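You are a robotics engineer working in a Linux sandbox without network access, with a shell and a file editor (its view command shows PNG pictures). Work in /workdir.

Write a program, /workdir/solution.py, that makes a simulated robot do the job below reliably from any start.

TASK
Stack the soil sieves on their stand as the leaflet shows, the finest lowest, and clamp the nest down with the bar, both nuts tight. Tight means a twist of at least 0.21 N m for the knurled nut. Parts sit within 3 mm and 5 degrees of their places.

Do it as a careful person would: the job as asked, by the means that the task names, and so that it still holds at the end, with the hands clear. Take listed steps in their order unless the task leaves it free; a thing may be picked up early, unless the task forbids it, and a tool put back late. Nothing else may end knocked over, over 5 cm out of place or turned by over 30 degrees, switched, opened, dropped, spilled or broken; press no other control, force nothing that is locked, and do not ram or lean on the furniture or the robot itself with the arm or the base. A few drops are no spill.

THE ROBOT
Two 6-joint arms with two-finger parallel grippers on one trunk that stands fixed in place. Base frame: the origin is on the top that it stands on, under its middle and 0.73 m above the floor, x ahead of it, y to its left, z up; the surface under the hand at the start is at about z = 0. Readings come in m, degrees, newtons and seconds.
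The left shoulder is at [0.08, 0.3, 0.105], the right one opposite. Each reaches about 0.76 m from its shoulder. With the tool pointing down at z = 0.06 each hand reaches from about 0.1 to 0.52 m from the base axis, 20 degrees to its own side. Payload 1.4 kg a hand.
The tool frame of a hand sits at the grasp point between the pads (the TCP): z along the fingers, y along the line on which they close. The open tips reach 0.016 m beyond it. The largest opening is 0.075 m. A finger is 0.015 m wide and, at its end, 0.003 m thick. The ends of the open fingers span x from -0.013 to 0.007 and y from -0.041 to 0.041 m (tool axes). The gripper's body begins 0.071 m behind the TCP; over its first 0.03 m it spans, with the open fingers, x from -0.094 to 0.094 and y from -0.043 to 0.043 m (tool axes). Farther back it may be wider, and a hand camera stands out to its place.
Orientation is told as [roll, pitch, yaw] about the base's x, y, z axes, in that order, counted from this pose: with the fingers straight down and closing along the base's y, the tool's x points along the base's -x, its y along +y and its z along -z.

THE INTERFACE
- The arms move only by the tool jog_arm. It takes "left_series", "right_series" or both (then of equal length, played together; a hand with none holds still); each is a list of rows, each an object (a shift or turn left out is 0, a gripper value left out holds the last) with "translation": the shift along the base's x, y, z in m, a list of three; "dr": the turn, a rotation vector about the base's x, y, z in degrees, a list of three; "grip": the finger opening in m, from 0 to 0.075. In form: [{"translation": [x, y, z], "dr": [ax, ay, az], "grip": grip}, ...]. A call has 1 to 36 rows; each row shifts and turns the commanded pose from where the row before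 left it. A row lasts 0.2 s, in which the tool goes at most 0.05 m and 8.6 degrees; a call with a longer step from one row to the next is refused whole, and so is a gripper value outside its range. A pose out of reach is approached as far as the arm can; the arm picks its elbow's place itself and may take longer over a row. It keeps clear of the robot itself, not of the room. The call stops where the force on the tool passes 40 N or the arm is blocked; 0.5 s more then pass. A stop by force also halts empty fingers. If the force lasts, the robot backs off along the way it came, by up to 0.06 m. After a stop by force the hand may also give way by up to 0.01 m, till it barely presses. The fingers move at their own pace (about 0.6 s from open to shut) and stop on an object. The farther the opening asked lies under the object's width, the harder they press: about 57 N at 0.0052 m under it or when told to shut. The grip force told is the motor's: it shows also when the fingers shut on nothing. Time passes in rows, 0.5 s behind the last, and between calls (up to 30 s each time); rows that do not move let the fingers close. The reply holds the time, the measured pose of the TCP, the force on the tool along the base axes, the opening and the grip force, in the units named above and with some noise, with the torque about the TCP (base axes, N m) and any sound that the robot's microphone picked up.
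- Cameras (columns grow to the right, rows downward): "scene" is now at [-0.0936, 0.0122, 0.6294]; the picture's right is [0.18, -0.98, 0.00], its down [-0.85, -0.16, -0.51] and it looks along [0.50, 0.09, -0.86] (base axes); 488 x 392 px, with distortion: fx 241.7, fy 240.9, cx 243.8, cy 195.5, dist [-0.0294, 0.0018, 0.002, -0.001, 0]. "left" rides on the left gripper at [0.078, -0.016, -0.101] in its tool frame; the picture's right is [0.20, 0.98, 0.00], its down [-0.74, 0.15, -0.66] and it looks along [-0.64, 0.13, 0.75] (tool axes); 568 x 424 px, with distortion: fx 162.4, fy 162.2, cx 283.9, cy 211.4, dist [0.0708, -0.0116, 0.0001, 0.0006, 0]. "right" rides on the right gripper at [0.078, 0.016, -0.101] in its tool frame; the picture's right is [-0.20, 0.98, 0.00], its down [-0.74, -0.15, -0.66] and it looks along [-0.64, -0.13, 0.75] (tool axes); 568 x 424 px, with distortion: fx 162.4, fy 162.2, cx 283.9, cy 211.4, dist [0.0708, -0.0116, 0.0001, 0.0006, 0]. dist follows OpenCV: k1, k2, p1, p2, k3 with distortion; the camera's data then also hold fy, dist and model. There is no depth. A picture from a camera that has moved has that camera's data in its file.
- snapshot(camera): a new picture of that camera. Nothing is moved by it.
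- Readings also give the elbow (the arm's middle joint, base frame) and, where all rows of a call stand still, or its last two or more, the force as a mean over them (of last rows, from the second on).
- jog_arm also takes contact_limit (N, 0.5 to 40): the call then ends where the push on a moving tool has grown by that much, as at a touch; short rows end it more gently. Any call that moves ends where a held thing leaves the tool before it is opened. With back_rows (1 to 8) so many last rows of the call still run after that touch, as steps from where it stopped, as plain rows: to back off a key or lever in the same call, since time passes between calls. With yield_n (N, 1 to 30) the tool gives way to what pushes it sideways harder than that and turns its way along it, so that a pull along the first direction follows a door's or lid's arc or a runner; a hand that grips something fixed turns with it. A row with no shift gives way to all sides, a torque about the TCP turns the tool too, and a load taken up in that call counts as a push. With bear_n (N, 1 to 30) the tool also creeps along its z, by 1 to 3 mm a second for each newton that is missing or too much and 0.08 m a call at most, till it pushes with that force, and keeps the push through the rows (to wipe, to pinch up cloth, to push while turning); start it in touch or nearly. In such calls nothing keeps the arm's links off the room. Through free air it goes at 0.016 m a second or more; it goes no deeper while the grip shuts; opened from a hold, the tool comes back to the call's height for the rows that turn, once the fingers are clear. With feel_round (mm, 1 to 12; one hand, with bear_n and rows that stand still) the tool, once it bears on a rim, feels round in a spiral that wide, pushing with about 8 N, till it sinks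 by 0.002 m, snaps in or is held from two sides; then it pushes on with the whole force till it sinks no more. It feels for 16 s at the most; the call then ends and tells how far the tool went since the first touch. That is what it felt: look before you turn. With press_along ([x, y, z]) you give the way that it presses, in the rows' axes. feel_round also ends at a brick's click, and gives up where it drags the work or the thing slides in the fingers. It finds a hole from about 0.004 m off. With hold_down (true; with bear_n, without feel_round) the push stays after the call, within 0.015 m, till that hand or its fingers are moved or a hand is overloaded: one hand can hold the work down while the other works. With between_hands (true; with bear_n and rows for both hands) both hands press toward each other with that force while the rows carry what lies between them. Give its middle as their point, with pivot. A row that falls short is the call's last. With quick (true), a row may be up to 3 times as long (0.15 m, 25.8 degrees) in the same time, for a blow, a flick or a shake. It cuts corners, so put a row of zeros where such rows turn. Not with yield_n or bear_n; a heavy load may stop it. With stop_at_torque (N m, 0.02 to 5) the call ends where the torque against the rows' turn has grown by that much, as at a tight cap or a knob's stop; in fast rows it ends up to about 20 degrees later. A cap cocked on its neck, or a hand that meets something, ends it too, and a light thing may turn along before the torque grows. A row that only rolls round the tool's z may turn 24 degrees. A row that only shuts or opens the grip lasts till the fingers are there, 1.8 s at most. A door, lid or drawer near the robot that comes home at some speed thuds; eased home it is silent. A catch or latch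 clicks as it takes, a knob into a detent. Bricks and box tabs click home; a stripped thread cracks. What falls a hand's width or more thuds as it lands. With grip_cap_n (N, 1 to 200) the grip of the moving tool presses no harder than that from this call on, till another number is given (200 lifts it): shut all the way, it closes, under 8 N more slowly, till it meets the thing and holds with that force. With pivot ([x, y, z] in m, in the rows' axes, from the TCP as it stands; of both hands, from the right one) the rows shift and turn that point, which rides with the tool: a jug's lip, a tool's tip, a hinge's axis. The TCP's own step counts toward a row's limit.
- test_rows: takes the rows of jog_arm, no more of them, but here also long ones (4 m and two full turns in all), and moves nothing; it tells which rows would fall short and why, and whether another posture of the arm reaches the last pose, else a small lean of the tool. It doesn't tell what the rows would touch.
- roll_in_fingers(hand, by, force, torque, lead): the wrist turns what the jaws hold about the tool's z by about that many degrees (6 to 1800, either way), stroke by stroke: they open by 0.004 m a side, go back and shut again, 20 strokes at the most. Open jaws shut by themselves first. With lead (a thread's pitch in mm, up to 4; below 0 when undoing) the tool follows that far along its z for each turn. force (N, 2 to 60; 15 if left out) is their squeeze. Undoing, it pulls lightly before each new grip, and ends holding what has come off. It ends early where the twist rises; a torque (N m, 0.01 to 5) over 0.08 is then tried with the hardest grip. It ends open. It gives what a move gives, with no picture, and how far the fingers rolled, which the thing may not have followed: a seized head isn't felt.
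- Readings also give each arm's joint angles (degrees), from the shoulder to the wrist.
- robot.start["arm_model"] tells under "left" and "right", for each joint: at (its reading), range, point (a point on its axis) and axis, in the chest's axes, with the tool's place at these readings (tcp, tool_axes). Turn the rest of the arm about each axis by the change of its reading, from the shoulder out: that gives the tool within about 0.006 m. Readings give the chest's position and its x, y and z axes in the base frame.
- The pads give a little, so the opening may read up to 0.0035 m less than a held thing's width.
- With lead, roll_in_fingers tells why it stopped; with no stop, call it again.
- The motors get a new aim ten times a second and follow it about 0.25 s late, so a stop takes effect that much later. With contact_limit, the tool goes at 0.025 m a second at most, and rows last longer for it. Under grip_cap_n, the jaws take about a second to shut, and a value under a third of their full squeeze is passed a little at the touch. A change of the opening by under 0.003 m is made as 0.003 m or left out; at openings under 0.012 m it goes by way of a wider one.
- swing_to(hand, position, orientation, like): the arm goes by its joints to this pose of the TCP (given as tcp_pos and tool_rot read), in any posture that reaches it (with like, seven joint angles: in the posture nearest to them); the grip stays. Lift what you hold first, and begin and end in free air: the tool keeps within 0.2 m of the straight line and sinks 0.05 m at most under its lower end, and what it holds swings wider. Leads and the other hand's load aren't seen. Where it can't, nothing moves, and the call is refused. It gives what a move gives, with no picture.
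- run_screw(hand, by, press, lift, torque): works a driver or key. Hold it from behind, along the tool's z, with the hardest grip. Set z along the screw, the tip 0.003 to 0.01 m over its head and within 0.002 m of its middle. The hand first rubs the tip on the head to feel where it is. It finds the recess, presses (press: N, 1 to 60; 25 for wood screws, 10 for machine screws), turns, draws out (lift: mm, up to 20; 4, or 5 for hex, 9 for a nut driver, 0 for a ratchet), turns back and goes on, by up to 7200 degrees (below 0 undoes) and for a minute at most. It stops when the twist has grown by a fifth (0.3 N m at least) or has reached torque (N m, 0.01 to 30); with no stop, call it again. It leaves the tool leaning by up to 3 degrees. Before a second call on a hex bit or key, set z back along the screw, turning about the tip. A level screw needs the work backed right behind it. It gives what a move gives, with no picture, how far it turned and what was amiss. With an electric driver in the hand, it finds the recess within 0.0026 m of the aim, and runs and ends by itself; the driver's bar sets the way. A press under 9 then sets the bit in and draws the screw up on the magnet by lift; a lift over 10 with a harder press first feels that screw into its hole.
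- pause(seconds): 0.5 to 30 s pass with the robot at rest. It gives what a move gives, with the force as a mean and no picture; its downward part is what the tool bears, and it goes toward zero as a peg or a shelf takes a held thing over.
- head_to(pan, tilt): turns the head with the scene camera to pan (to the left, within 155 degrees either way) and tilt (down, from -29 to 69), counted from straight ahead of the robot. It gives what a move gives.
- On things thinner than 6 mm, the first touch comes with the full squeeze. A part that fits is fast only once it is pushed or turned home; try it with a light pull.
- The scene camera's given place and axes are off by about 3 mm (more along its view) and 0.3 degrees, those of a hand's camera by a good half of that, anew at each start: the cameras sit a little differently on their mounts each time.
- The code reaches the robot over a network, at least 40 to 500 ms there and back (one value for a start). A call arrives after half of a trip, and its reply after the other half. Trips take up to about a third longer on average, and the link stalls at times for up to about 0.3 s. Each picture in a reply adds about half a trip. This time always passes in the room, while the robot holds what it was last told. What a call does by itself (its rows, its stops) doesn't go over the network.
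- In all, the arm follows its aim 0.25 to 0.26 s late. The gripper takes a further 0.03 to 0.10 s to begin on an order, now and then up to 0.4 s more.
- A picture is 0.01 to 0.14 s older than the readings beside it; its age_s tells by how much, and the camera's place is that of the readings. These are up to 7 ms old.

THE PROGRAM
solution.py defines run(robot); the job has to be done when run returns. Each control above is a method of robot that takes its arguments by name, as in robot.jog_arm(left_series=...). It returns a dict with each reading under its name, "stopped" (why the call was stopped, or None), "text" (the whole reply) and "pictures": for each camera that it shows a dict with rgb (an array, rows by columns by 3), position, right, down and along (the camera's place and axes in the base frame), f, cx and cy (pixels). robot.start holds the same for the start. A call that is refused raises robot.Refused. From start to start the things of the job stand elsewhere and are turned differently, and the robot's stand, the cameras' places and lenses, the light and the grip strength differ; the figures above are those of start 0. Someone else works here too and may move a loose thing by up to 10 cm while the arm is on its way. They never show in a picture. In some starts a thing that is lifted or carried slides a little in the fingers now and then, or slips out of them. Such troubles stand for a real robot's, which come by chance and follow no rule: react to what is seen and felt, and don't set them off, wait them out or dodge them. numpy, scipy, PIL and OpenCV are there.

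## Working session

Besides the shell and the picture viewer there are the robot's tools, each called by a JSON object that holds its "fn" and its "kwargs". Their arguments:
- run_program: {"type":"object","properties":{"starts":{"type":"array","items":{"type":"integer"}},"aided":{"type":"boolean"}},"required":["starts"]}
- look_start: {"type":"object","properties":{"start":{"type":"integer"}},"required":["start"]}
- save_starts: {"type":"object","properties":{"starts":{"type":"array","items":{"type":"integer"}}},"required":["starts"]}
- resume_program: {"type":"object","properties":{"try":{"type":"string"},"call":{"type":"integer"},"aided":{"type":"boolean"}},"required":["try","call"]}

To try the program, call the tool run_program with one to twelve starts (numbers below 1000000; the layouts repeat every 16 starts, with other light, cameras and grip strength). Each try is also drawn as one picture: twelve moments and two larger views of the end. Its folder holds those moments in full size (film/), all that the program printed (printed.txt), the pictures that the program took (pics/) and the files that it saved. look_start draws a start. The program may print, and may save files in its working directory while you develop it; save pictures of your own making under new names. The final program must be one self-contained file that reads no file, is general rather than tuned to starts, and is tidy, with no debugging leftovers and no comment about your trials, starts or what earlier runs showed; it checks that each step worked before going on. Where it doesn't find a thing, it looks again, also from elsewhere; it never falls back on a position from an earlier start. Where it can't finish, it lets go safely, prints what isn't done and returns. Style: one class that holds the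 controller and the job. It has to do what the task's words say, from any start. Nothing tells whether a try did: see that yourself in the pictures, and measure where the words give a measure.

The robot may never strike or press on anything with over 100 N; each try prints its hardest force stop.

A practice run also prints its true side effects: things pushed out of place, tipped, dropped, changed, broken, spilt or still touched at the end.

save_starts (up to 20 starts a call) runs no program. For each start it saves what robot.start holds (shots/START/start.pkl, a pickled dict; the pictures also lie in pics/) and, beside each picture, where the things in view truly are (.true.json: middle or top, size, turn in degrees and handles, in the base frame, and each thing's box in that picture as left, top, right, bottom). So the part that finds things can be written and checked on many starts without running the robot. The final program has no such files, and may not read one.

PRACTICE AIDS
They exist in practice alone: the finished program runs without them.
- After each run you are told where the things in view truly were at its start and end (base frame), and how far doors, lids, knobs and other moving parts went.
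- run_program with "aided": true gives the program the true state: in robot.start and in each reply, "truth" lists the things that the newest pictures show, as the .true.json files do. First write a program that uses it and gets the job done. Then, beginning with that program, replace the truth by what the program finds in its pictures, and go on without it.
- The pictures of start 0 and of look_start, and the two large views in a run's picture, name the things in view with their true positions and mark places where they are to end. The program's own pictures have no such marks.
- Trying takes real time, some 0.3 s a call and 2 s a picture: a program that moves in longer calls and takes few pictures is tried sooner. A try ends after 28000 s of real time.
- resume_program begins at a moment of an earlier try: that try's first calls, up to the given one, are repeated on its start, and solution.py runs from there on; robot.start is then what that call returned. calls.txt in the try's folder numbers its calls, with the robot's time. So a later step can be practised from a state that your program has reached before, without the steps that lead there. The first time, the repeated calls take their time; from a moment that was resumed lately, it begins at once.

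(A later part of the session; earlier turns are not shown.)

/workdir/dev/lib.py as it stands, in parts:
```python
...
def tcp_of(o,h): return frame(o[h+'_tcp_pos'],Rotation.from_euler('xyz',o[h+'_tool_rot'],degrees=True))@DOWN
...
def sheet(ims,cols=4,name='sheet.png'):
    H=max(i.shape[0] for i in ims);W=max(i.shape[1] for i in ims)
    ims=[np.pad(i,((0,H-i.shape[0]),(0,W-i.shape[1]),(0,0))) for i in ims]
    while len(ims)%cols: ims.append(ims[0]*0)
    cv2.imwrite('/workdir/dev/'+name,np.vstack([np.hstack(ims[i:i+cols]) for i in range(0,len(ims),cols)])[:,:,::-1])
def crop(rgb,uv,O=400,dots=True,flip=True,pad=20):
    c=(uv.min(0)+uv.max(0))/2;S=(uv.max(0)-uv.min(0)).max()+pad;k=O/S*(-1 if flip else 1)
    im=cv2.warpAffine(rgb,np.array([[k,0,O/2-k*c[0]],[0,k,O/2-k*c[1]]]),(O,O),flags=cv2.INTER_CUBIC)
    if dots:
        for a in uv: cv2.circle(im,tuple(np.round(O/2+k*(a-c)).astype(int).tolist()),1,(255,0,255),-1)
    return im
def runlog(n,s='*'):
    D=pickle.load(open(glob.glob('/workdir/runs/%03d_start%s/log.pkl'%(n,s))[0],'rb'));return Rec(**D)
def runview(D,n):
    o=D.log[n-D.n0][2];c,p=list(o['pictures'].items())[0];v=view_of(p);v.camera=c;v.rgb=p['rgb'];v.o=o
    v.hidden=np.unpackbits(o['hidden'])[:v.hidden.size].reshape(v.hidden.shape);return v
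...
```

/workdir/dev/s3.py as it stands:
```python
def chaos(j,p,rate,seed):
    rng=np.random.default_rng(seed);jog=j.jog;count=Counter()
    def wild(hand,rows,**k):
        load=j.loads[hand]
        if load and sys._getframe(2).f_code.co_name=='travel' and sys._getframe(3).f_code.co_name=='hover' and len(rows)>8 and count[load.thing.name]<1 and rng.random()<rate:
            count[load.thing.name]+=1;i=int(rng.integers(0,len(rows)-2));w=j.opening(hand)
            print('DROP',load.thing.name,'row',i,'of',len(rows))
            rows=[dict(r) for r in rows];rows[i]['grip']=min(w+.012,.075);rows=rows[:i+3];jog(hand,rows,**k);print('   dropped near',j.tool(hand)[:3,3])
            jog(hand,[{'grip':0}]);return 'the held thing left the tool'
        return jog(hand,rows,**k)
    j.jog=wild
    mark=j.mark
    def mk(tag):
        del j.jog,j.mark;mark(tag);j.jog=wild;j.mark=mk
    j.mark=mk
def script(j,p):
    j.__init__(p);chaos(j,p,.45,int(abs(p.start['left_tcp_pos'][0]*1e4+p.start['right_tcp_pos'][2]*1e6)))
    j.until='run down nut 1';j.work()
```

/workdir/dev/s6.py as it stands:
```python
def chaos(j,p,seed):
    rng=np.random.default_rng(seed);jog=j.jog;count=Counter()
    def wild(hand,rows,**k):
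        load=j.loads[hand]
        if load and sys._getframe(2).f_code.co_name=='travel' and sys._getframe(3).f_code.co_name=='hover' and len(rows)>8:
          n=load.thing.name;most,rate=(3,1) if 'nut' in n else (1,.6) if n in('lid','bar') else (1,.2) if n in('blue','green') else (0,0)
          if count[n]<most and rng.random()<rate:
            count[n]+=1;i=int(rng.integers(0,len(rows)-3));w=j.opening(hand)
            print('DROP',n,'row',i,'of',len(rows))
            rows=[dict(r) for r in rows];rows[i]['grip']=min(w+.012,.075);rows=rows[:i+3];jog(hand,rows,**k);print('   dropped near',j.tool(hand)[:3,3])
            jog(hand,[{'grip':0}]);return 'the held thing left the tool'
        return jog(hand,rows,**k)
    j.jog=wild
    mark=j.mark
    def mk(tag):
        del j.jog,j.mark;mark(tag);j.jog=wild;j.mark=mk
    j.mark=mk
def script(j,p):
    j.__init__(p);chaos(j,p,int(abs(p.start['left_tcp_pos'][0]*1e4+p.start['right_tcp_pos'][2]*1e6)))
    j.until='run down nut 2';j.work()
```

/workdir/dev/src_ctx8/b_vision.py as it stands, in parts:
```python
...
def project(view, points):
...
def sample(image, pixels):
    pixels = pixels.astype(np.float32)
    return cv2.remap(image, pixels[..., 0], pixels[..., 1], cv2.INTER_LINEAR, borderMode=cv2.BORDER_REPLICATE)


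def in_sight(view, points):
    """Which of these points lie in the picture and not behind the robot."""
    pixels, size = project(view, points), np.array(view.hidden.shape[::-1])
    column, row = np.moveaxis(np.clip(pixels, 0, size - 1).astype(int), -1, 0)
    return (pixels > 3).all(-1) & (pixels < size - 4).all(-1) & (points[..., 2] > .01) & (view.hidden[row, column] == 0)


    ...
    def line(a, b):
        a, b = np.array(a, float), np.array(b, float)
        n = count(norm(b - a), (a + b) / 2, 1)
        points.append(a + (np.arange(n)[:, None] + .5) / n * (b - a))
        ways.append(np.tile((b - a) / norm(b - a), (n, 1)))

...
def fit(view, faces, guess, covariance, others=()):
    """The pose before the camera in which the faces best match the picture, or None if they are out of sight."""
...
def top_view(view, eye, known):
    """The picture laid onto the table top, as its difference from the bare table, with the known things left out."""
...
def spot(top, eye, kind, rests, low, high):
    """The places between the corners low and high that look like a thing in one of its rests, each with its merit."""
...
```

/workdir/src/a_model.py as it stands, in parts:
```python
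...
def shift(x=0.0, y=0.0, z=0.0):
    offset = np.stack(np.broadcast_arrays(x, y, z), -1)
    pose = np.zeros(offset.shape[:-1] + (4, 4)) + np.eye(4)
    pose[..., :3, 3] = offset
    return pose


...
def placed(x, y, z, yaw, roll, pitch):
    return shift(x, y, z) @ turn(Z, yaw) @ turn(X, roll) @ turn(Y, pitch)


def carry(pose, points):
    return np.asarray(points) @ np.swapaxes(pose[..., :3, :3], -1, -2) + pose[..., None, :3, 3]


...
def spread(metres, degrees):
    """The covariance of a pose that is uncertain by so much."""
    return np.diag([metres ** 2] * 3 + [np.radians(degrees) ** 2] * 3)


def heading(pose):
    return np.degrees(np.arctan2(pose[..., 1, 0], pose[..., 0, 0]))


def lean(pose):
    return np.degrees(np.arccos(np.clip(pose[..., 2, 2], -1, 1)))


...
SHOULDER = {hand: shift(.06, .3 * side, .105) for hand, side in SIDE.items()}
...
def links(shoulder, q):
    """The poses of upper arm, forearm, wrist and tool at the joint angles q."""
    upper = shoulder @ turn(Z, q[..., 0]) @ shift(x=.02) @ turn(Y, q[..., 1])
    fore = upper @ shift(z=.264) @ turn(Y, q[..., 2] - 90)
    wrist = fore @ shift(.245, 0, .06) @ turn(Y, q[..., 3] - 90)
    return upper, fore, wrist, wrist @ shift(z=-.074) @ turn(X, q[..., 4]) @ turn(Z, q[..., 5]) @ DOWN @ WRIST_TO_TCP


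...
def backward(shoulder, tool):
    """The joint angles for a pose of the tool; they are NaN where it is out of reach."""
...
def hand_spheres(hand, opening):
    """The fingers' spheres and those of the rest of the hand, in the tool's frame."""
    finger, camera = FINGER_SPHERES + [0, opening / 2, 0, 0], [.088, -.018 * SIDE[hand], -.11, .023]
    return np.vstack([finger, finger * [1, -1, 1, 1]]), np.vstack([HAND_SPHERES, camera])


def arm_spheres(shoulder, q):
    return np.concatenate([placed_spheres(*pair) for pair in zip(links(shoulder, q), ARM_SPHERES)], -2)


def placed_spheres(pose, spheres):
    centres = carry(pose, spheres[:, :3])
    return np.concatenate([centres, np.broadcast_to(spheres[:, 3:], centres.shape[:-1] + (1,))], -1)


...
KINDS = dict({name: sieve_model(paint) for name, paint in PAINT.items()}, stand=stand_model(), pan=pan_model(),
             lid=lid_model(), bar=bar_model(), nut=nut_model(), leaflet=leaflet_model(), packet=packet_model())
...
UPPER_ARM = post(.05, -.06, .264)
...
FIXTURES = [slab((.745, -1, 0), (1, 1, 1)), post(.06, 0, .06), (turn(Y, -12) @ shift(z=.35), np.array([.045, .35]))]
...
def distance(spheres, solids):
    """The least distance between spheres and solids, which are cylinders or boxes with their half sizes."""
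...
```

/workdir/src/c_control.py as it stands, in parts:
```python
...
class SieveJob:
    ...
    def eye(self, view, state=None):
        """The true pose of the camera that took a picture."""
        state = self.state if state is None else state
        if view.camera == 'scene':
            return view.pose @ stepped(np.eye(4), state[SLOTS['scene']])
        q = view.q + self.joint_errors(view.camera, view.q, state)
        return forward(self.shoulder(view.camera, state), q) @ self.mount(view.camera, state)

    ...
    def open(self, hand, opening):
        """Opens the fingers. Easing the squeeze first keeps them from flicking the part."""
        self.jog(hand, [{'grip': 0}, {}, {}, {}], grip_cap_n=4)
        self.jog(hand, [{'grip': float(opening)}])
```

```bash
cd /workdir; grep -A120 "DROP nut 1" runs/038_start54/out.txt | grep -v "route\|  #\|ALL\|sight \(lea\|pack\|stand\)" | cut -c1-190 | head -48
```

```text
DROP nut 1 row 13 of 17
   dropped near [ 0.3931 -0.1002  0.2212]
Could not put on nut 1 yet: the right arm was stopped: the held thing left the tool.
== MARK failed 319 real 1101 [([0.39, -0.018, 0.096], 0)]
  @325 r sight nut 1 True sc 0.93 ev 41 su 0.0 d [-0.1 -0.1  0.  -0.1  0.8  0.7] [0.4267, -0.3908, 0.02, 0.0, -0.0406, 178.9556]
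  seek @325 nut 1 True ['0.93', '0.87', '0.67', '0.63', '0.68', '0.64', '0.64', '0.60', '0.72', '0.69', '0.68', '0.66', '0.55', '0.65', '0.65', '0.51', '0.62', '0.00', '0.00', '0.00', '0.93'
CHOOSE nut 1 -1 -8.91 right ('tilt 144', array([-0.0029,  0.    , -0.0005])) 5.4s
CHOOSE nut 2 1 3.78 right ('tilt 40', array([-0.005 ,  0.    ,  0.0195])) 1.8s
CHOOSE nut 1 1 -8.91 right ('tilt 144', array([-0.0029,  0.    , -0.0005])) 5.0s
CHOOSE nut 2 -1 3.95 right ('tilt 28', array([-0.005 ,  0.    ,  0.0195])) 1.9s
CHOOSE nut 1 1 -8.91 right ('tilt 144', array([-0.0029,  0.    , -0.0005])) 4.1s
  @328 r sight nut 1 True sc 0.92 ev 49 su 2.5 d [ 0.8 -0.4  4.2  0.  -2.2 -0.3] [0.4263, -0.3893, -0.0011, 0.0, -0.9965, -1.6554]
  seek @328 nut 1 True ['0.94', '0.92', '0.52', '0.44', '0.47', '0.52', '0.50', '0.50', '0.57', '0.58', '0.46', '0.46', '0.55', '0.57', '0.55', '0.58', '0.54', '0.00', '0.00', '0.02', '0.92'
  @328 r sight nut 1 True sc 0.93 ev 50 su 2.3 d [ 0.9 -0.   4.   0.1 -2.2 -0.3] [0.4264, -0.3894, -0.0011, 0.0, -1.0012, -1.5957]
  seek @328 nut 1 True ['0.93', '0.92', '0.29', '0.54', '0.50', '0.52', '0.52', '0.49', '0.59', '0.58', '0.49', '0.46', '0.61', '0.56', '0.57', '0.54', '0.51', '0.06', '0.00', '0.00', '0.93'
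Could not put on nut 1 yet: the nut 1 was not where it had been.
== MARK failed 329 real 1211 [([0.39, -0.018, 0.096], 0)]
CHOOSE nut 1 -1 3.95 right ('tilt 28', array([-0.005 ,  0.    ,  0.0195])) 3.4s
CHOOSE nut 2 1 3.78 right ('tilt 40', array([-0.005 ,  0.    ,  0.0195])) 1.5s
CHOOSE nut 1 1 3.78 right ('tilt 40', array([-0.005 ,  0.    ,  0.0195])) 3.4s
CHOOSE nut 2 -1 3.95 right ('tilt 28', array([-0.005 ,  0.    ,  0.0195])) 1.4s
CHOOSE nut 1 -1 3.95 right ('tilt 28', array([-0.005 ,  0.    ,  0.0195])) 2.9s
  @335 r sight nut 1 True sc 0.93 ev 54 su 0.1 d [-0.  -0.   0.1 -2.   0.1 -0.2] [0.4269, -0.3907, 0.02, 0.0, -0.8541, 178.2156]
  seek @335 nut 1 True ['0.79', '0.57', '0.93', '0.45', '0.60', '0.65', '0.58', '0.45', '0.66', '0.54', '0.39', '0.42', '0.64', '0.62', '0.67', '0.28', '0.45', '0.51', '0.50', '0.33', '0.93'
  @335 r sight nut 1 True sc 0.93 ev 54 su 0.1 d [-0.  -0.  -0.1 -2.1  0.2 -0.1] [0.4268, -0.3907, 0.02, 0.0, -0.833, 178.1186]
  seek @335 nut 1 True ['0.48', '0.93', '0.58', '0.62', '0.79', '0.67', '0.66', '0.69', '0.39', '0.56', '0.65', '0.45', '0.63', '0.48', '0.65', '0.41', '0.41', '0.32', '0.32', '0.37', '0.93'
Could not put on nut 1 yet: the nut 1 was not where it had been.
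== MARK failed 336 real 1294 [([0.39, -0.018, 0.096], 0)]
CHOOSE nut 1 -1 -8.90 right ('tilt 144', array([-0.0029,  0.    , -0.0005])) 4.9s
CHOOSE nut 2 1 3.78 right ('tilt 40', array([-0.005 ,  0.    ,  0.0195])) 1.2s
CHOOSE nut 1 1 -8.90 right ('tilt 144', array([-0.0029,  0.    , -0.0005])) 4.0s
CHOOSE nut 2 -1 3.95 right ('tilt 28', array([-0.005 ,  0.    ,  0.0195])) 1.5s
CHOOSE nut 1 1 -8.90 right ('tilt 144', array([-0.0029,  0.    , -0.0005])) 5.2s
  @341 r sight nut 1 True sc 0.74 ev 39 su 1.6 d [-0.9 -1.1  3.4 -0.5  1.   0.1] [0.4274, -0.3913, -0.001, 0.0, -0.6649, -0.0411]
  seek @341 nut 1 True ['0.71', '0.76', '0.45', '0.43', '0.45', '0.54', '0.43', '0.51', '0.50', '0.42', '0.44', '0.49', '0.40', '0.38', '0.45', '0.43', '0.41', '0.34', '0.08', '0.00', '0.74'
  @341 r sight nut 1 True sc 0.71 ev 54 su 0.6 d [ 0.   0.1 -1.4 -2.   4.2  0.6] [0.4265, -0.3907, 0.0205, 0.0, -2.873, 176.6409]
  seek @341 nut 1 True ['0.77', '0.75', '0.43', '0.48', '0.49', '0.44', '0.48', '0.46', '0.45', '0.43', '0.44', '0.43', '0.49', '0.42', '0.44', '0.42', '0.49', '0.00', '0.00', '0.00', '0.71'
Could not put on nut 1 yet: the nut 1 was not where it had been.
== MARK failed 342 real 1374 [([0.39, -0.018, 0.096], 0)]
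CHOOSE nut 1 -1 -8.57 right ('tilt 140', array([-0.0034,  0.    , -0.0003])) 4.0s
CHOOSE nut 2 1 3.78 right ('tilt 40', array([-0.005 ,  0.    ,  0.0195])) 1.2s
CHOOSE nut 1 1 -8.57 right ('tilt 140', array([-0.0034,  0.    , -0.0003])) 2.2s
CHOOSE nut 2 -1 3.95 right ('tilt 28', array([-0.005 ,  0.    ,  0.0195])) 0.5s
CHOOSE nut 1 1 -8.57 right ('tilt 140', array([-0.0034,  0.    , -0.0003])) 2.3s
  @347 r sight nut 1 True sc 0.84 ev 50 su 0.4 d [ 0.2  0.  -0.6 -4.4 -2.9  0.1] [0.4272, -0.3907, 0.0202, 0.0, -3.373, 183.6814]
  seek @347 nut 1 True ['0.78', '0.83', '0.45', '0.45', '0.48', '0.44', '0.38', '0.46', '0.45', '0.43', '0.48', '0.49', '0.50', '0.42', '0.44', '0.41', '0.42', '0.00', '0.13', '0.47', '0.84'
  @347 r sight nut 2 True sc 0.80 ev 44 su 0.1 d [ 0.4  0.5 -0.  -0.   0.1  0. ] [0.5016, -0.3495, 0.0, 0.0]
  @351 r sight nut 1 True sc 0.69 ev 53 su 3.8 d [-0.1 -1.7 -0.1  1.2  1.3 -0.2] [0.4271, -0.3898, 0.0198, 0.0, -2.794, 182.4104]
```

```bash
cd /workdir; cat > dev/t.py <<'E'
exec(open('/workdir/dev/lib.py').read())
ims=[]
D=runlog(38,54)
for n in (325,328,335,341,347,351):
    v=runview(D,n);F=[F for F in D.fits if F['n']==n and F.get('name','').endswith('nut 1')][0]
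    ims.append(crop((255*(v.rgb/255.)**.55).astype(np.uint8),F['px'],400,False,True,30))
sheet(ims,3)
E
python3 dev/t.py && echo ok
```

```text
ok
```

View /workdir/dev/sheet.png

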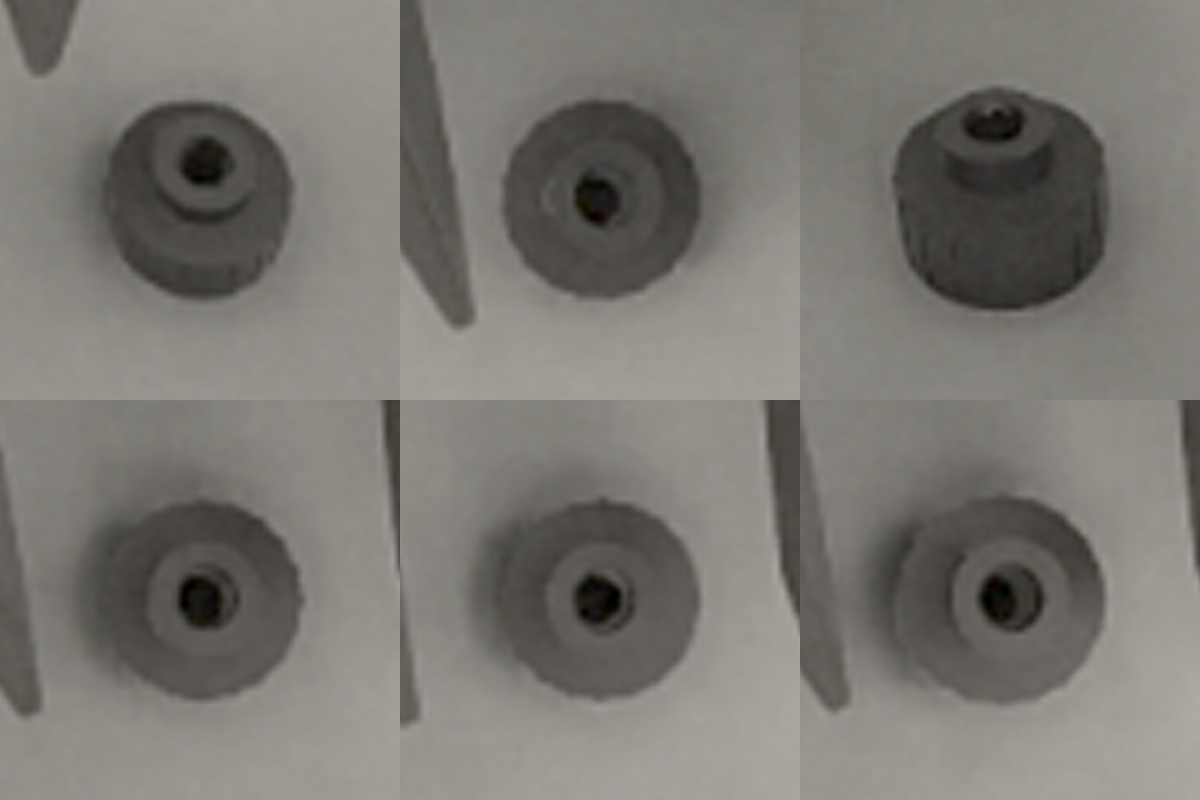

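```bash
cd /workdir; cat > dev/t.py <<'E'
exec(open('/workdir/dev/lib.py').read())
import re
K=KINDS['nut'];rows=[]
for d in sorted(glob.glob('/workdir/runs/038_start*')):
    s=int(d.split('start')[1]);D=runlog(38,s)
    ns=sorted({int(m[1]) for m in re.finditer(r'seek @(\d+) nut . True',open(d+'/out.txt').read())})
    for n in ns:
        if n<30: continue
        v=runview(D,n)
        if v.camera=='scene': continue
        F=[F for F in D.fits if F['n']==n and F.get('name','').startswith('sight nut') and F['f']][0];eye=F['eye'];P=eye@F['f']['pose'];c=(P@shift(z=.01))[:3,3]
        T=[t for t in v.o.get('truth',[]) if 'nut' in t['name'] and norm(np.array(t['centre'])-c)<.03]
        if not T: print(s,n,'phantom',c.round(2),'sc %.2f ev %d'%(F['f']['score'],F['f']['evidence']),'dist %.2f'%norm(c-eye[:3,3]));continue
        top=top_view(v,eye,[]);out=[]
        for rests in (K.upright,K.fallen[:1],K.fallen[1:]):
            cand=sorted([e for r in rests for e in spot(top,eye,K,[r],c[:2]-.02,c[:2]+.02)],reverse=True)[:4];b=(0,0,0)
            for m,pl in cand:
                f=fit(v,K.faces,inv(eye)@placed(*pl),spread(.006,7))
                if f: b=max(b,(m+f.score-.003*f.surprise,m,f.score))
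            out.append(b)
        way=c-eye[:3,3];print(s,n,'true',T[0]['tilt'],'took %.0f'%lean(P),'view %.0f'%np.degrees(np.arccos(-way[2]/norm(way))),'d %.2f'%norm(way),' | '.join('%.2f %.2f'%b[1:] for b in out),flush=True)
E
OMP_NUM_THREADS=1 timeout 570 python3 dev/t.py
```

```text
48 502 true 90 took 90 view 35 d 0.22 0.93 0.47 | 0.92 0.47 | 0.92 0.95
48 506 true 90 took 90 view 66 d 0.15 0.94 0.64 | 0.87 0.63 | 0.95 0.92
48 522 true 0 took 2 view 36 d 0.21 0.95 0.96 | 0.92 0.88 | 0.94 0.74
48 526 true 0 took 1 view 48 d 0.16 0.90 0.94 | 0.86 0.79 | 0.92 0.62
48 543 true 180 took 179 view 32 d 0.19 0.93 0.85 | 0.93 0.96 | 0.93 0.68
48 549 true 180 took 6 view 5 d 0.18 0.80 0.85 | 0.79 0.83 | 0.72 0.43
48 557 true 180 took 178 view 50 d 0.16 0.93 0.82 | 0.93 0.96 | 0.92 0.73
48 564 true 180 took 3 view 6 d 0.18 0.81 0.89 | 0.80 0.88 | 0.74 0.48
48 570 true 180 took 1 view 7 d 0.18 0.81 0.88 | 0.79 0.89 | 0.73 0.54
48 576 true 180 took 178 view 6 d 0.18 0.82 0.90 | 0.80 0.93 | 0.73 0.57
48 580 true 180 took 177 view 7 d 0.13 0.72 0.48 | 0.69 0.48 | 0.68 0.40
48 587 true 180 took 179 view 50 d 0.16 0.93 0.82 | 0.94 0.95 | 0.92 0.73
48 593 true 180 took 178 view 5 d 0.18 0.88 0.81 | 0.87 0.79 | 0.81 0.58
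48 609 true 90 took 92 view 66 d 0.14 0.91 0.68 | 0.84 0.62 | 0.90 0.87
48 616 true 90 took 93 view 67 d 0.15 0.92 0.71 | 0.89 0.63 | 0.92 0.83
49 295 true 0 took 1 view 48 d 0.20 0.94 0.98 | 0.92 0.81 | 0.94 0.76
49 301 true 0 took 2 view 51 d 0.16 0.82 0.80 | 0.81 0.69 | 0.91 0.57
49 318 true 90 took 104 view 30 d 0.20 0.87 0.30 | 0.87 0.35 | 0.85 0.89
49 323 true 90 took 89 view 23 d 0.17 0.87 0.59 | 0.86 0.58 | 0.86 0.96
49 337 true 90 took 88 view 14 d 0.18 0.93 0.55 | 0.92 0.56 | 0.92 0.64
49 341 true 90 took 94 view 4 d 0.18 0.87 0.41 | 0.86 0.48 | 0.85 0.85
49 495 true 0 took 94 view 65 d 0.37 0.95 0.86 | 0.95 0.73 | 0.96 0.60
49 497 true 0 took 86 view 40 d 0.23 0.96 0.97 | 0.95 0.86 | 0.96 0.73
49 500 true 0 took 1 view 65 d 0.15 0.93 0.95 | 0.90 0.65 | 0.94 0.49
50 315 true 90 took 91 view 48 d 0.20 0.92 0.71 | 0.91 0.68 | 0.95 0.80
50 320 true 90 took 95 view 7 d 0.17 0.87 0.56 | 0.86 0.52 | 0.85 0.79
50 355 phantom [ 0.39 -0.04  0.02] sc 0.60 ev 65 dist 0.19
50 363 phantom [ 0.26 -0.28  0.01] sc 0.55 ev 14 dist 0.24
50 375 true 0 took 2 view 30 d 0.21 0.92 0.93 | 0.92 0.87 | 0.89 0.67
50 379 true 0 took 1 view 50 d 0.16 0.91 0.97 | 0.89 0.81 | 0.94 0.72
50 399 true 0 took 2 view 47 d 0.20 0.95 0.94 | 0.94 0.79 | 0.96 0.75
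50 405 true 0 took 0 view 50 d 0.16 0.93 0.96 | 0.90 0.80 | 0.95 0.71
50 458 true 0 took 85 view 56 d 0.44 0.97 0.78 | 0.97 0.75 | 0.97 0.63
50 524 phantom [0.65 0.28 0.02] sc 0.66 ev 36 dist 0.40
50 530 phantom [0.54 0.29 0.01] sc 0.61 ev 41 dist 0.34
50 538 phantom [-0.    0.34  0.02] sc 0.47 ev 31 dist 0.40
52 286 true 180 took 178 view 31 d 0.19 0.93 0.85 | 0.94 0.96 | 0.92 0.69
52 292 true 180 took 176 view 4 d 0.18 0.91 0.90 | 0.90 0.90 | 0.84 0.58
52 304 true 180 took 178 view 30 d 0.20 0.93 0.86 | 0.93 0.97 | 0.92 0.63
52 308 true 180 took 177 view 7 d 0.18 0.92 0.91 | 0.92 0.95 | 0.84 0.58
52 323 true 90 took 92 view 67 d 0.15 0.88 0.64 | 0.87 0.64 | 0.93 0.90
52 327 true 90 took 93 view 6 d 0.18 0.93 0.53 | 0.92 0.50 | 0.91 0.89
52 342 true 0 took 1 view 65 d 0.14 0.95 0.94 | 0.90 0.62 | 0.95 0.49
52 347 true 0 took 0 view 50 d 0.16 0.92 0.96 | 0.90 0.80 | 0.94 0.74
52 365 true 0 took 1 view 23 d 0.21 0.97 0.97 | 0.97 0.94 | 0.95 0.61
52 372 true 0 took 1 view 51 d 0.16 0.91 0.96 | 0.89 0.79 | 0.95 0.71
52 391 true 180 took 178 view 37 d 0.20 0.91 0.79 | 0.92 0.95 | 0.92 0.72
52 395 true 180 took 178 view 6 d 0.18 0.96 0.88 | 0.94 0.92 | 0.90 0.59
52 410 true 90 took 91 view 68 d 0.15 0.93 0.66 | 0.86 0.64 | 0.94 0.85
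52 417 true 90 took 94 view 7 d 0.18 0.88 0.48 | 0.88 0.54 | 0.88 0.93
52 577 true 0 took 1 view 57 d 0.20 0.93 0.87 | 0.91 0.77 | 0.94 0.69
52 583 true 0 took 0 view 51 d 0.16 0.95 0.96 | 0.92 0.81 | 0.96 0.66
52 600 true 180 took 178 view 54 d 0.20 0.92 0.80 | 0.90 0.97 | 0.88 0.68
52 606 true 180 took 177 view 6 d 0.18 0.95 0.92 | 0.94 0.93 | 0.87 0.63
52 622 true 90 took 92 view 67 d 0.15 0.89 0.64 | 0.88 0.67 | 0.93 0.72
52 626 true 90 took 92 view 6 d 0.18 0.92 0.56 | 0.93 0.51 | 0.91 0.84
52 642 true 0 took 0 view 66 d 0.15 0.92 0.90 | 0.89 0.64 | 0.91 0.50
52 647 true 0 took 1 view 51 d 0.16 0.93 0.98 | 0.90 0.80 | 0.95 0.71
52 663 phantom [ 0.12 -0.22  0.01] sc 0.97 ev 39 dist 0.23
53 303 true 0 took 1 view 59 d 0.33 0.89 0.96 | 0.88 0.73 | 0.94 0.57
53 305 true 0 took 91 view 64 d 0.21 0.90 0.97 | 0.87 0.74 | 0.91 0.55
53 362 phantom [ 0.53 -0.25  0.01] sc 0.72 ev 36 dist 0.34
53 368 phantom [-0.   -0.32  0.02] sc 0.80 ev 24 dist 0.46
53 392 true 0 took 82 view 42 d 0.19 0.90 0.97 | 0.89 0.86 | 0.95 0.70
53 396 true 0 took 1 view 66 d 0.16 0.92 0.81 | 0.86 0.55 | 0.92 0.45
53 406 true 0 took 90 view 39 d 0.19 0.85 0.97 | 0.85 0.80 | 0.89 0.67
53 409 true 0 took 1 view 46 d 0.17 0.87 0.92 | 0.85 0.77 | 0.95 0.69
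53 416 true 0 took 85 view 48 d 0.16 0.86 0.88 | 0.85 0.72 | 0.93 0.66
53 422 true 0 took 87 view 64 d 0.14 0.88 0.79 | 0.82 0.64 | 0.91 0.45
53 440 true 0 took 86 view 45 d 0.18 0.87 0.97 | 0.87 0.81 | 0.93 0.71
53 444 true 0 took 2 view 46 d 0.17 0.87 0.95 | 0.85 0.80 | 0.94 0.68
54 325 true 180 took 179 view 28 d 0.21 0.93 0.87 | 0.93 0.93 | 0.89 0.72
54 328 true 180 took 2 view 6 d 0.18 0.89 0.94 | 0.88 0.91 | 0.83 0.56
54 335 true 180 took 178 view 51 d 0.16 0.93 0.79 | 0.94 0.93 | 0.92 0.72
54 341 true 180 took 1 view 4 d 0.18 0.90 0.76 | 0.88 0.77 | 0.83 0.47
54 347 true 180 took 175 view 4 d 0.18 0.90 0.81 | 0.89 0.82 | 0.83 0.49
54 361 true 180 took 177 view 37 d 0.22 0.95 0.82 | 0.96 0.96 | 0.95 0.69
54 364 true 180 took 2 view 3 d 0.18 0.91 0.83 | 0.89 0.83 | 0.85 0.61
54 371 true 180 took 4 view 5 d 0.18 0.90 0.77 | 0.88 0.79 | 0.82 0.47
54 377 true 180 took 178 view 5 d 0.18 0.90 0.79 | 0.88 0.78 | 0.83 0.51
54 389 true 180 took 178 view 51 d 0.22 0.93 0.79 | 0.93 0.96 | 0.92 0.73
54 392 true 180 took 176 view 4 d 0.18 0.91 0.83 | 0.88 0.81 | 0.84 0.52
54 404 true 180 took 178 view 31 d 0.20 0.91 0.87 | 0.90 0.98 | 0.89 0.64
54 408 true 180 took 4 view 6 d 0.18 0.88 0.93 | 0.88 0.90 | 0.82 0.55
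55 324 phantom [ 0.57 -0.23  0.02] sc 0.53 ev 37 dist 0.36
55 335 phantom [ 0.05 -0.11  0.02] sc 0.62 ev 32 dist 0.45
55 405 phantom [ 0.57 -0.24  0.02] sc 0.68 ev 34 dist 0.42
55 454 true 0 took 88 view 48 d 0.23 0.94 0.94 | 0.93 0.79 | 0.93 0.75
55 465 true 0 took 103 view 67 d 0.23 0.91 0.82 | 0.89 0.64 | 0.94 0.54
55 482 phantom [ 0.12 -0.22  0.01] sc 0.63 ev 47 dist 0.27
55 489 phantom [ 0.58 -0.24  0.02] sc 0.52 ev 53 dist 0.22
55 499 phantom [ 0.59 -0.24  0.02] sc 0.55 ev 17 dist 0.23
56 301 true 90 took 90 view 48 d 0.18 0.89 0.39 | 0.90 0.35 | 0.94 0.94
56 307 true 90 took 89 view 67 d 0.15 0.93 0.56 | 0.88 0.57 | 0.93 0.88
56 324 true 0 took 8 view 14 d 0.18 0.81 0.87 | 0.80 0.85 | 0.77 0.66
56 329 true 0 took 1 view 56 d 0.15 0.87 0.75 | 0.84 0.68 | 0.90 0.53
56 347 true 0 took 1 view 60 d 0.23 0.92 0.96 | 0.91 0.77 | 0.94 0.63
56 353 true 0 took 0 view 49 d 0.16 0.87 0.85 | 0.83 0.69 | 0.90 0.54
56 371 true 90 took 89 view 34 d 0.19 0.90 0.44 | 0.90 0.45 | 0.90 0.77
56 377 true 90 took 91 view 69 d 0.15 0.94 0.67 | 0.89 0.63 | 0.94 0.89
56 392 true 0 took 1 view 13 d 0.18 0.89 0.76 | 0.87 0.75 | 0.85 0.57
56 396 true 0 took 1 view 49 d 0.16 0.90 0.86 | 0.87 0.71 | 0.91 0.61
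56 538 true 180 took 179 view 48 d 0.19 0.94 0.81 | 0.96 0.92 | 0.94 0.76
56 544 true 180 took 10 view 5 d 0.18 0.93 0.95 | 0.92 0.93 | 0.85 0.56
56 551 true 180 took 179 view 57 d 0.15 0.94 0.77 | 0.94 0.95 | 0.95 0.65
56 558 true 180 took 179 view 6 d 0.18 0.92 0.93 | 0.91 0.94 | 0.86 0.60
56 574 true 90 took 92 view 66 d 0.14 0.93 0.74 | 0.88 0.66 | 0.93 0.89
56 579 true 90 took 98 view 7 d 0.17 0.91 0.51 | 0.90 0.58 | 0.89 0.84
56 590 true 90 took 93 view 6 d 0.17 0.90 0.44 | 0.91 0.41 | 0.89 0.91
56 604 true 0 took 1 view 63 d 0.14 0.94 0.93 | 0.89 0.61 | 0.96 0.48
56 609 true 0 took 0 view 49 d 0.16 0.92 0.88 | 0.91 0.76 | 0.97 0.66
56 626 true 90 took 90 view 51 d 0.20 0.85 0.45 | 0.86 0.39 | 0.91 0.88
56 629 true 90 took 89 view 6 d 0.17 0.87 0.51 | 0.87 0.57 | 0.83 0.90
56 648 true 180 took 179 view 49 d 0.22 0.96 0.78 | 0.96 0.94 | 0.96 0.73
56 651 true 180 took 8 view 5 d 0.18 0.90 0.90 | 0.88 0.89 | 0.83 0.51
56 658 true 180 took 178 view 50 d 0.15 0.94 0.81 | 0.93 0.93 | 0.94 0.75
56 664 true 180 took 177 view 6 d 0.17 0.92 0.91 | 0.90 0.94 | 0.87 0.60
56 679 true 90 took 92 view 66 d 0.14 0.91 0.67 | 0.83 0.67 | 0.91 0.90
56 683 true 90 took 91 view 7 d 0.18 0.84 0.43 | 0.86 0.44 | 0.89 0.89
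57 262 phantom [ 0.44 -0.28  0.01] sc 0.94 ev 46 dist 0.19
57 268 phantom [ 0.44 -0.27  0.01] sc 0.73 ev 49 dist 0.18
57 274 phantom [ 0.44 -0.28  0.01] sc 0.82 ev 37 dist 0.18
57 278 phantom [ 0.44 -0.28  0.02] sc 0.43 ev 63 dist 0.14
57 286 phantom [ 0.44 -0.28  0.01] sc 0.94 ev 55 dist 0.15
57 293 phantom [ 0.44 -0.28  0.01] sc 0.82 ev 49 dist 0.18
57 308 true 90 took 90 view 67 d 0.15 0.92 0.75 | 0.89 0.70 | 0.93 0.84
57 312 true 90 took 94 view 7 d 0.17 0.90 0.47 | 0.91 0.44 | 0.90 0.88
57 332 true 180 took 180 view 51 d 0.21 0.96 0.79 | 0.96 0.93 | 0.95 0.75
57 335 true 180 took 8 view 5 d 0.18 0.91 0.85 | 0.90 0.87 | 0.87 0.58
57 341 true 180 took 176 view 6 d 0.18 0.90 0.92 | 0.90 0.94 | 0.82 0.59
57 355 true 90 took 92 view 66 d 0.14 0.93 0.66 | 0.85 0.61 | 0.94 0.86
57 359 true 90 took 96 view 6 d 0.18 0.90 0.56 | 0.90 0.55 | 0.88 0.80
57 379 true 180 took 179 view 59 d 0.22 0.95 0.79 | 0.96 0.94 | 0.92 0.68
57 384 true 180 took 176 view 5 d 0.18 0.93 0.80 | 0.92 0.82 | 0.87 0.62
57 399 true 90 took 91 view 67 d 0.15 0.92 0.72 | 0.87 0.68 | 0.92 0.85
57 403 true 90 took 91 view 6 d 0.17 0.89 0.51 | 0.90 0.45 | 0.90 0.92
57 608 true 0 took 1 view 47 d 0.18 0.89 0.91 | 0.87 0.75 | 0.93 0.70
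57 614 true 0 took 1 view 60 d 0.15 0.85 0.90 | 0.82 0.73 | 0.94 0.57
57 634 true 90 took 90 view 46 d 0.19 0.83 0.41 | 0.85 0.48 | 0.88 0.92
57 639 true 90 took 92 view 7 d 0.17 0.88 0.48 | 0.88 0.49 | 0.86 0.89
57 687 phantom [ 0.02 -0.22  0.01] sc 0.52 ev 37 dist 0.32
57 706 phantom [0.11 0.11 0.02] sc 0.61 ev 35 dist 0.38
57 825 phantom [ 0.57 -0.43  0.02] sc 0.54 ev 14 dist 0.33
58 292 true 0 took 1 view 53 d 0.21 0.86 0.70 | 0.86 0.62 | 0.89 0.60
58 296 true 0 took 1 view 50 d 0.16 0.84 0.82 | 0.82 0.75 | 0.87 0.59
58 315 phantom [0.13 0.4  0.02] sc 0.63 ev 46 dist 0.27
58 383 true 0 took 2 view 48 d 0.31 0.92 0.98 | 0.91 0.77 | 0.93 0.72
58 394 phantom [0.59 0.22 0.02] sc 0.70 ev 37 dist 0.38
58 402 phantom [0.   0.34 0.02] sc 0.60 ev 32 dist 0.40
58 410 phantom [0.08 0.41 0.02] sc 0.66 ev 45 dist 0.30
```

```bash
cd /workdir; cat > dev/t.py <<'E'
exec(open('/workdir/dev/lib.py').read())
for d in sorted(glob.glob('/workdir/runs/038_start*')):
    s=int(d.split('start')[1]);D=runlog(38,s)
    for i,(name,k,o) in enumerate(D.log):
        if name!='jog_arm': continue
        why=o['stopped'] or next((t for key,t in o.items() if 'out of reach' in key),None)
        if why and 'torque' not in why and 'touch' not in why and 'contact' not in why:
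            h='left' if 'left_series' in k else 'right';T=tcp_of(o,h);q=backward(SHOULDER[h],T);U=links(SHOULDER[h],q)[0];S=np.vstack(hand_spheres(h,o[h+'_gripper_width']))
            al=np.concatenate([placed_spheres(T,S),arm_spheres(SHOULDER[h],q)[3:]])
            print(s,i+D.n0,h[0],len(k[h+'_series']),why[:110],T[:3,3].round(2),q.round(),'self %.3f fix %.3f'%(distance(placed_spheres(inv(U)@T,S),[UPPER_ARM]),distance(al,FIXTURES)),o[h+'_force'])
E
OMP_NUM_THREADS=1 python3 dev/t.py
```

```text
48 515 l 22 stopped in row 21 (left hand): the held thing left the tool; the commanded pose is now the measured one [0.24 0.39 0.06] [ 16.  15. 111.  75.   7. -22.] self 0.041 fix 0.121 [-0.4, 0.3, -0.6]
49 240 l 19 row 18 (row 18: joint 4 at its end (1 is at the shoulder); short by 0.032 m and 5.0 degrees) [0.23 0.24 0.41] [-55. -31.  71.  85.  50.  40.] self 0.136 fix 0.139 [3.1, 0.4, -3.1]
50 323 r 11 stopped in row 11 (right hand): the force on the tool changed by as much as was asked; the commanded pose now  [ 0.31 -0.32  0.03] [ -40.   -6.  154.   23.   43. -102.] self 0.079 fix 0.090 [-0.3, -0.8, 3.3]
50 328 r 1 stopped in row 1 (right hand): the force on the tool passed its limit at 40 N (the readings are from after the [ 0.31 -0.32  0.03] [ -40.   -6.  154.   23.   43. -101.] self 0.079 fix 0.090 [-2.8, 3.7, 6.8]
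52 665 r 21 stopped in row 21 (right hand): the arm was blocked (arm near the robot's body); the commanded pose is now the [ 0.14 -0.22  0.07] [  6.  -1. 134.  79.  18. -23.] self 0.008 fix 0.025 [0.1, 0.3, -0.2]
52 670 r 23 row 22 (row 22: the arm would meet the robot's body; short by 0.007 m and 1.0 degrees) [ 0.13 -0.22  0.07] [  6.   1. 136.  78.  19. -24.] self 0.002 fix 0.019 [7.2, -0.2, 2.5]
52 676 r 22 row 21 (row 21: the arm would meet the robot's body; short by 0.01 m and 2.0 degrees) [ 0.13 -0.22  0.07] [  8.   1. 136.  78.  19. -25.] self 0.004 fix 0.021 [3.0, -0.5, 1.0]
52 683 r 2 row 1 (row 1: the arm would meet the robot's body; short by 0.003 m and 1.0 degrees) [ 0.12 -0.22  0.07] [ 11.   3. 135.  78.  17. -23.] self 0.003 fix 0.019 [6.7, -1.8, 3.0]
52 689 r 2 row 1 (row 1: the arm would meet the robot's body; short by 0.003 m and 0.0 degrees) [ 0.12 -0.22  0.08] [ 11.   1. 135.  80.  18. -24.] self 0.001 fix 0.018 [12.9, -1.4, 10.6]
52 695 r 22 row 21 (row 21: the arm would meet the robot's body; short by 0.005 m and 0.0 degrees) [ 0.12 -0.22  0.07] [ 11.   3. 135.  79.  17. -22.] self 0.001 fix 0.017 [4.7, -1.8, 1.4]
52 704 r 2 row 1 (row 1: the arm would meet the robot's body; short by 0.003 m and 1.0 degrees) [ 0.12 -0.22  0.07] [ 11.   2. 135.  78.  17. -23.] self 0.002 fix 0.018 [4.8, -1.0, 0.9]
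54 269 l 15 row 2 (row 2: joint 4 at its end (1 is at the shoulder); short by 0.022 m and 4.0 degrees) [0.44 0.18 0.23] [-11.  27.  48.  88. -25. -42.] self 0.106 fix 0.152 [-1.3, 0.5, -2.7]
55 297 r 18 stopped in row 18 (right hand): the arm was blocked; the commanded pose is now the measured one [ 0.61 -0.5   0.09] [-22.  45.  56.  39.  14.  19.] self 0.224 fix 0.100 [5.4, -1.1, 1.2]
56 582 l 10 stopped in row 10 (left hand): the force on the tool changed by as much as was asked; the commanded pose now l [0.24 0.26 0.03] [ 28.  18. 131.  64. -35.  40.] self 0.082 fix 0.093 [1.3, 2.4, 2.5]
56 641 l 15 stopped in row 7 (left hand): the arm was blocked (forearm on something outside); the commanded pose is now th [0.22 0.58 0.06] [ 79.  15. 110.  66. -26. 116.] self 0.156 fix 0.154 [0.5, 0.6, 1.2]
57 324 l 21 stopped in row 6 (left hand): the force on the tool passed its limit at 40 N (the readings are from after the  [0.17 0.35 0.02] [ 41.  21. 126.  70. -11.   5.] self 0.012 fix 0.064 [1.2, 1.3, 1.6]
58 262 l 13 stopped in row 13 (left hand): the force on the tool changed by as much as was asked; the commanded pose now l [0.35 0.02 0.19] [-46.  17.  72.  66.  11.  25.] self 0.161 fix 0.157 [2.1, -0.1, -4.1]
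```

```bash
cd /workdir; cat > dev/t.py <<'E'
exec(open('/workdir/dev/lib.py').read())
ims=[]
for s in (55,56,52):
    D=runlog(38,s);vs=[runview(D,i+D.n0) for i,(name,k,o) in enumerate(D.log) if name=='snapshot' and k['camera']=='scene']
    pans={}
    for v in vs: pans.setdefault(round(heading(v.pose)/15),v)
    G=np.stack(np.meshgrid(np.arange(.95,-.3,-.003),np.arange(1.1,-1.1,-.003),0,indexing='ij'),-1)[:,:,0];out=np.zeros(G.shape,np.uint8)
    for v in list(pans.values())[::-1]:
        P=carry(inv(v.pose),G);ok=in_sight(v,P);out[ok]=sample(v.rgb,project(v,P))[ok]
    for y in np.arange(-1,1.01,.1):
        c=int((1.1-y)/.003);cv2.line(out,(c,0),(c,out.shape[0]),(255,0,0) if abs(y)<.01 or abs(abs(y)-.5)<.01 else (255,255,0),1) if abs(y)>.45 or abs(y)<.01 else 0
    for x in(0,): r=int((.95-x)/.003);cv2.line(out,(0,r),(out.shape[1],r),(255,0,0),1)
    ims.append(out);print(s,list(pans))
sheet(ims,2)
E
OMP_NUM_THREADS=1 python3 dev/t.py; grep -B12 -A3 "#641 " runs/038_start56/out.txt | grep -v "sight\|ALL" | cut -c1-200;  grep -B14 -A3 "#324 " runs/038_start57/out.txt | grep -v "ALL" | cut -c1-200
```

```text
  #634 jog_ l 2 t1287.0 [0.2239, 0.5029, 0.028] F [0.5, -1.6, 1.4] T [-0.07, -0.05, 0.05] w 0.0504 0.1   
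  #635 jog_ l 1 t1288.1 [0.2243, 0.5033, 0.0278] F [-0.7, 2.2, 0.2] T [-0.08, 0.0, 0.02] w 0.0308 52.1   {'grip_cap_n': 200}
  #636 jog_ l 7 t1290.3 [0.2253, 0.503, 0.0674] F [-0.2, -0.4, -1.7] T [0.04, -0.07, -0.03] w 0.0308 52.5   
  @637 l watch nut 2 True sc 0.96 ev 26 su 1.8 d [ 0.5  1.2 -0.3  0.4  0.1  0.3] [ 7.9  0.7 14.4] lean 88.5
  route left 5 2.9s room -0.015
DROP nut 2 row 9 of 49
  #638 jog_ l 12 t1294.7 [0.2184, 0.4626, 0.0897] F [0.0, 3.2, -0.3] T [-0.03, -0.04, 0.0] w 0.0427 0.0   
   dropped near [0.2268 0.459  0.0869]
  #639 jog_ l 1 t1295.9 [0.2174, 0.4617, 0.0896] F [-0.4, -1.7, -1.1] T [-0.01, -0.03, 0.02] w 0.0 37.9   
Could not put on nut 2 yet: the left arm was stopped: the held thing left the tool.
== MARK failed 640 real 2605 [([0.265, 0.003, 0.096], 0)]
  #641 jog_ l 15 t1302.8 [0.2249, 0.5756, 0.0599] F [0.5, 0.6, 1.2] T [-0.05, -0.03, 0.09] w 0.0 38.2 stopped in row 7 (left hand): the arm was blocked (forearm on somethin [('left hand out of reach, 
  route left 4 6.6s room -0.121
  #643 jog_ l 36 t1312.8 [0.267, 0.4415, 0.2657] F [-0.8, -0.3, -2.1] T [-0.06, -0.04, 0.0] w 0.0 37.8   
  @316 l sight nut 1 True sc 0.58 ev 85 su 1.9 d [ 0.4 -0.6 -1.  -1.   0.8  0.9] [0.2067, 0.2172, 0.0172, 66.4159, 0.9788, 93.3539]
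  #317 jog_ l 1 t655.2 [0.196, 0.2316, 0.0168] F [0.0, -0.3, 0.5] T [-0.01, 0.05, 0.01] w 0.0302 52.3   {'grip_cap_n': 200}
  #318 jog_ l 6 t657.1 [0.1975, 0.2321, 0.0558] F [0.5, 0.7, -1.5] T [0.0, -0.04, 0.02] w 0.0302 53.2   
  @319 l watch nut 1 True sc 0.87 ev 24 su 2.1 d [-0.7  0.9 -0.7  0.7  0.1 -0.2] [ 7.6  0.5 14.3] lean 93.8
  route left 4 2.2s room 0.013
DROP nut 1 row 4 of 27
  #320 jog_ l 7 t660.3 [0.2457, 0.2467, 0.0635] F [-0.1, 1.2, -1.5] T [-0.03, 0.01, 0.03] w 0.0424 0.0   
   dropped near [0.2568 0.2449 0.0674]
  #321 jog_ l 1 t661.6 [0.2463, 0.2469, 0.0641] F [2.1, 0.6, 0.5] T [-0.05, -0.03, 0.0] w 0.0 37.0   
Could not put on nut 1 yet: the left arm was stopped: the held thing left the tool.
== MARK failed 322 real 1317 [([0.376, -0.019, 0.096], 0)]
  @323 s sight stand True sc 0.77 ev 336 su 0.3 d [-0.  -0.1 -0.  -0.1  0.  -0.2] [0.3812, -0.0213, 0.0, 8.7797]
  route left 3 1.0s room 0.051
  #324 jog_ l 21 t664.8 [0.1749, 0.3513, 0.0161] F [1.2, 1.3, 1.6] T [0.13, -0.03, 0.04] w 0.0 0.0 stopped in row 6 (left hand): the force on the tool passed its limit a  
Could not put on nut 1 yet: the left arm was stopped: stopped in row 6 (left hand): the force on the tool passed its limit at 40 N (the readings are from after the stop); the commanded pose is now the
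== MARK failed 325 real 1323 [([0.376, -0.019, 0.096], 0)]Traceback (most recent call last):
  File "/workdir/dev/t.py", line 4, in <module>
    D=runlog(38,s);vs=[runview(D,i+D.n0) for i,(name,k,o) in enumerate(D.log) if name=='snapshot' and k['camera']=='scene']
                       ~~~~~~~^^^^^^^^^^
  File "<string>", line 46, in runview
KeyError: 'hidden'
```

```bash
cd /workdir; sed -i "s/jog(hand,\[{'grip':0}\]);return/jog(hand,[{'grip':0}]);j.aims[hand]=j.reading(hand);return/" dev/s6.py dev/s3.py; sed -i "s/if name=='snapshot' and k\['camera'\]=='scene'/if name=='snapshot' and k['camera']=='scene' and 'hidden' in o/" dev/t.py; OMP_NUM_THREADS=1 python3 dev/t.py && echo ok
```

```text
55 [-6, -4, -8]
56 [-6]
52 [-6]
ok
```

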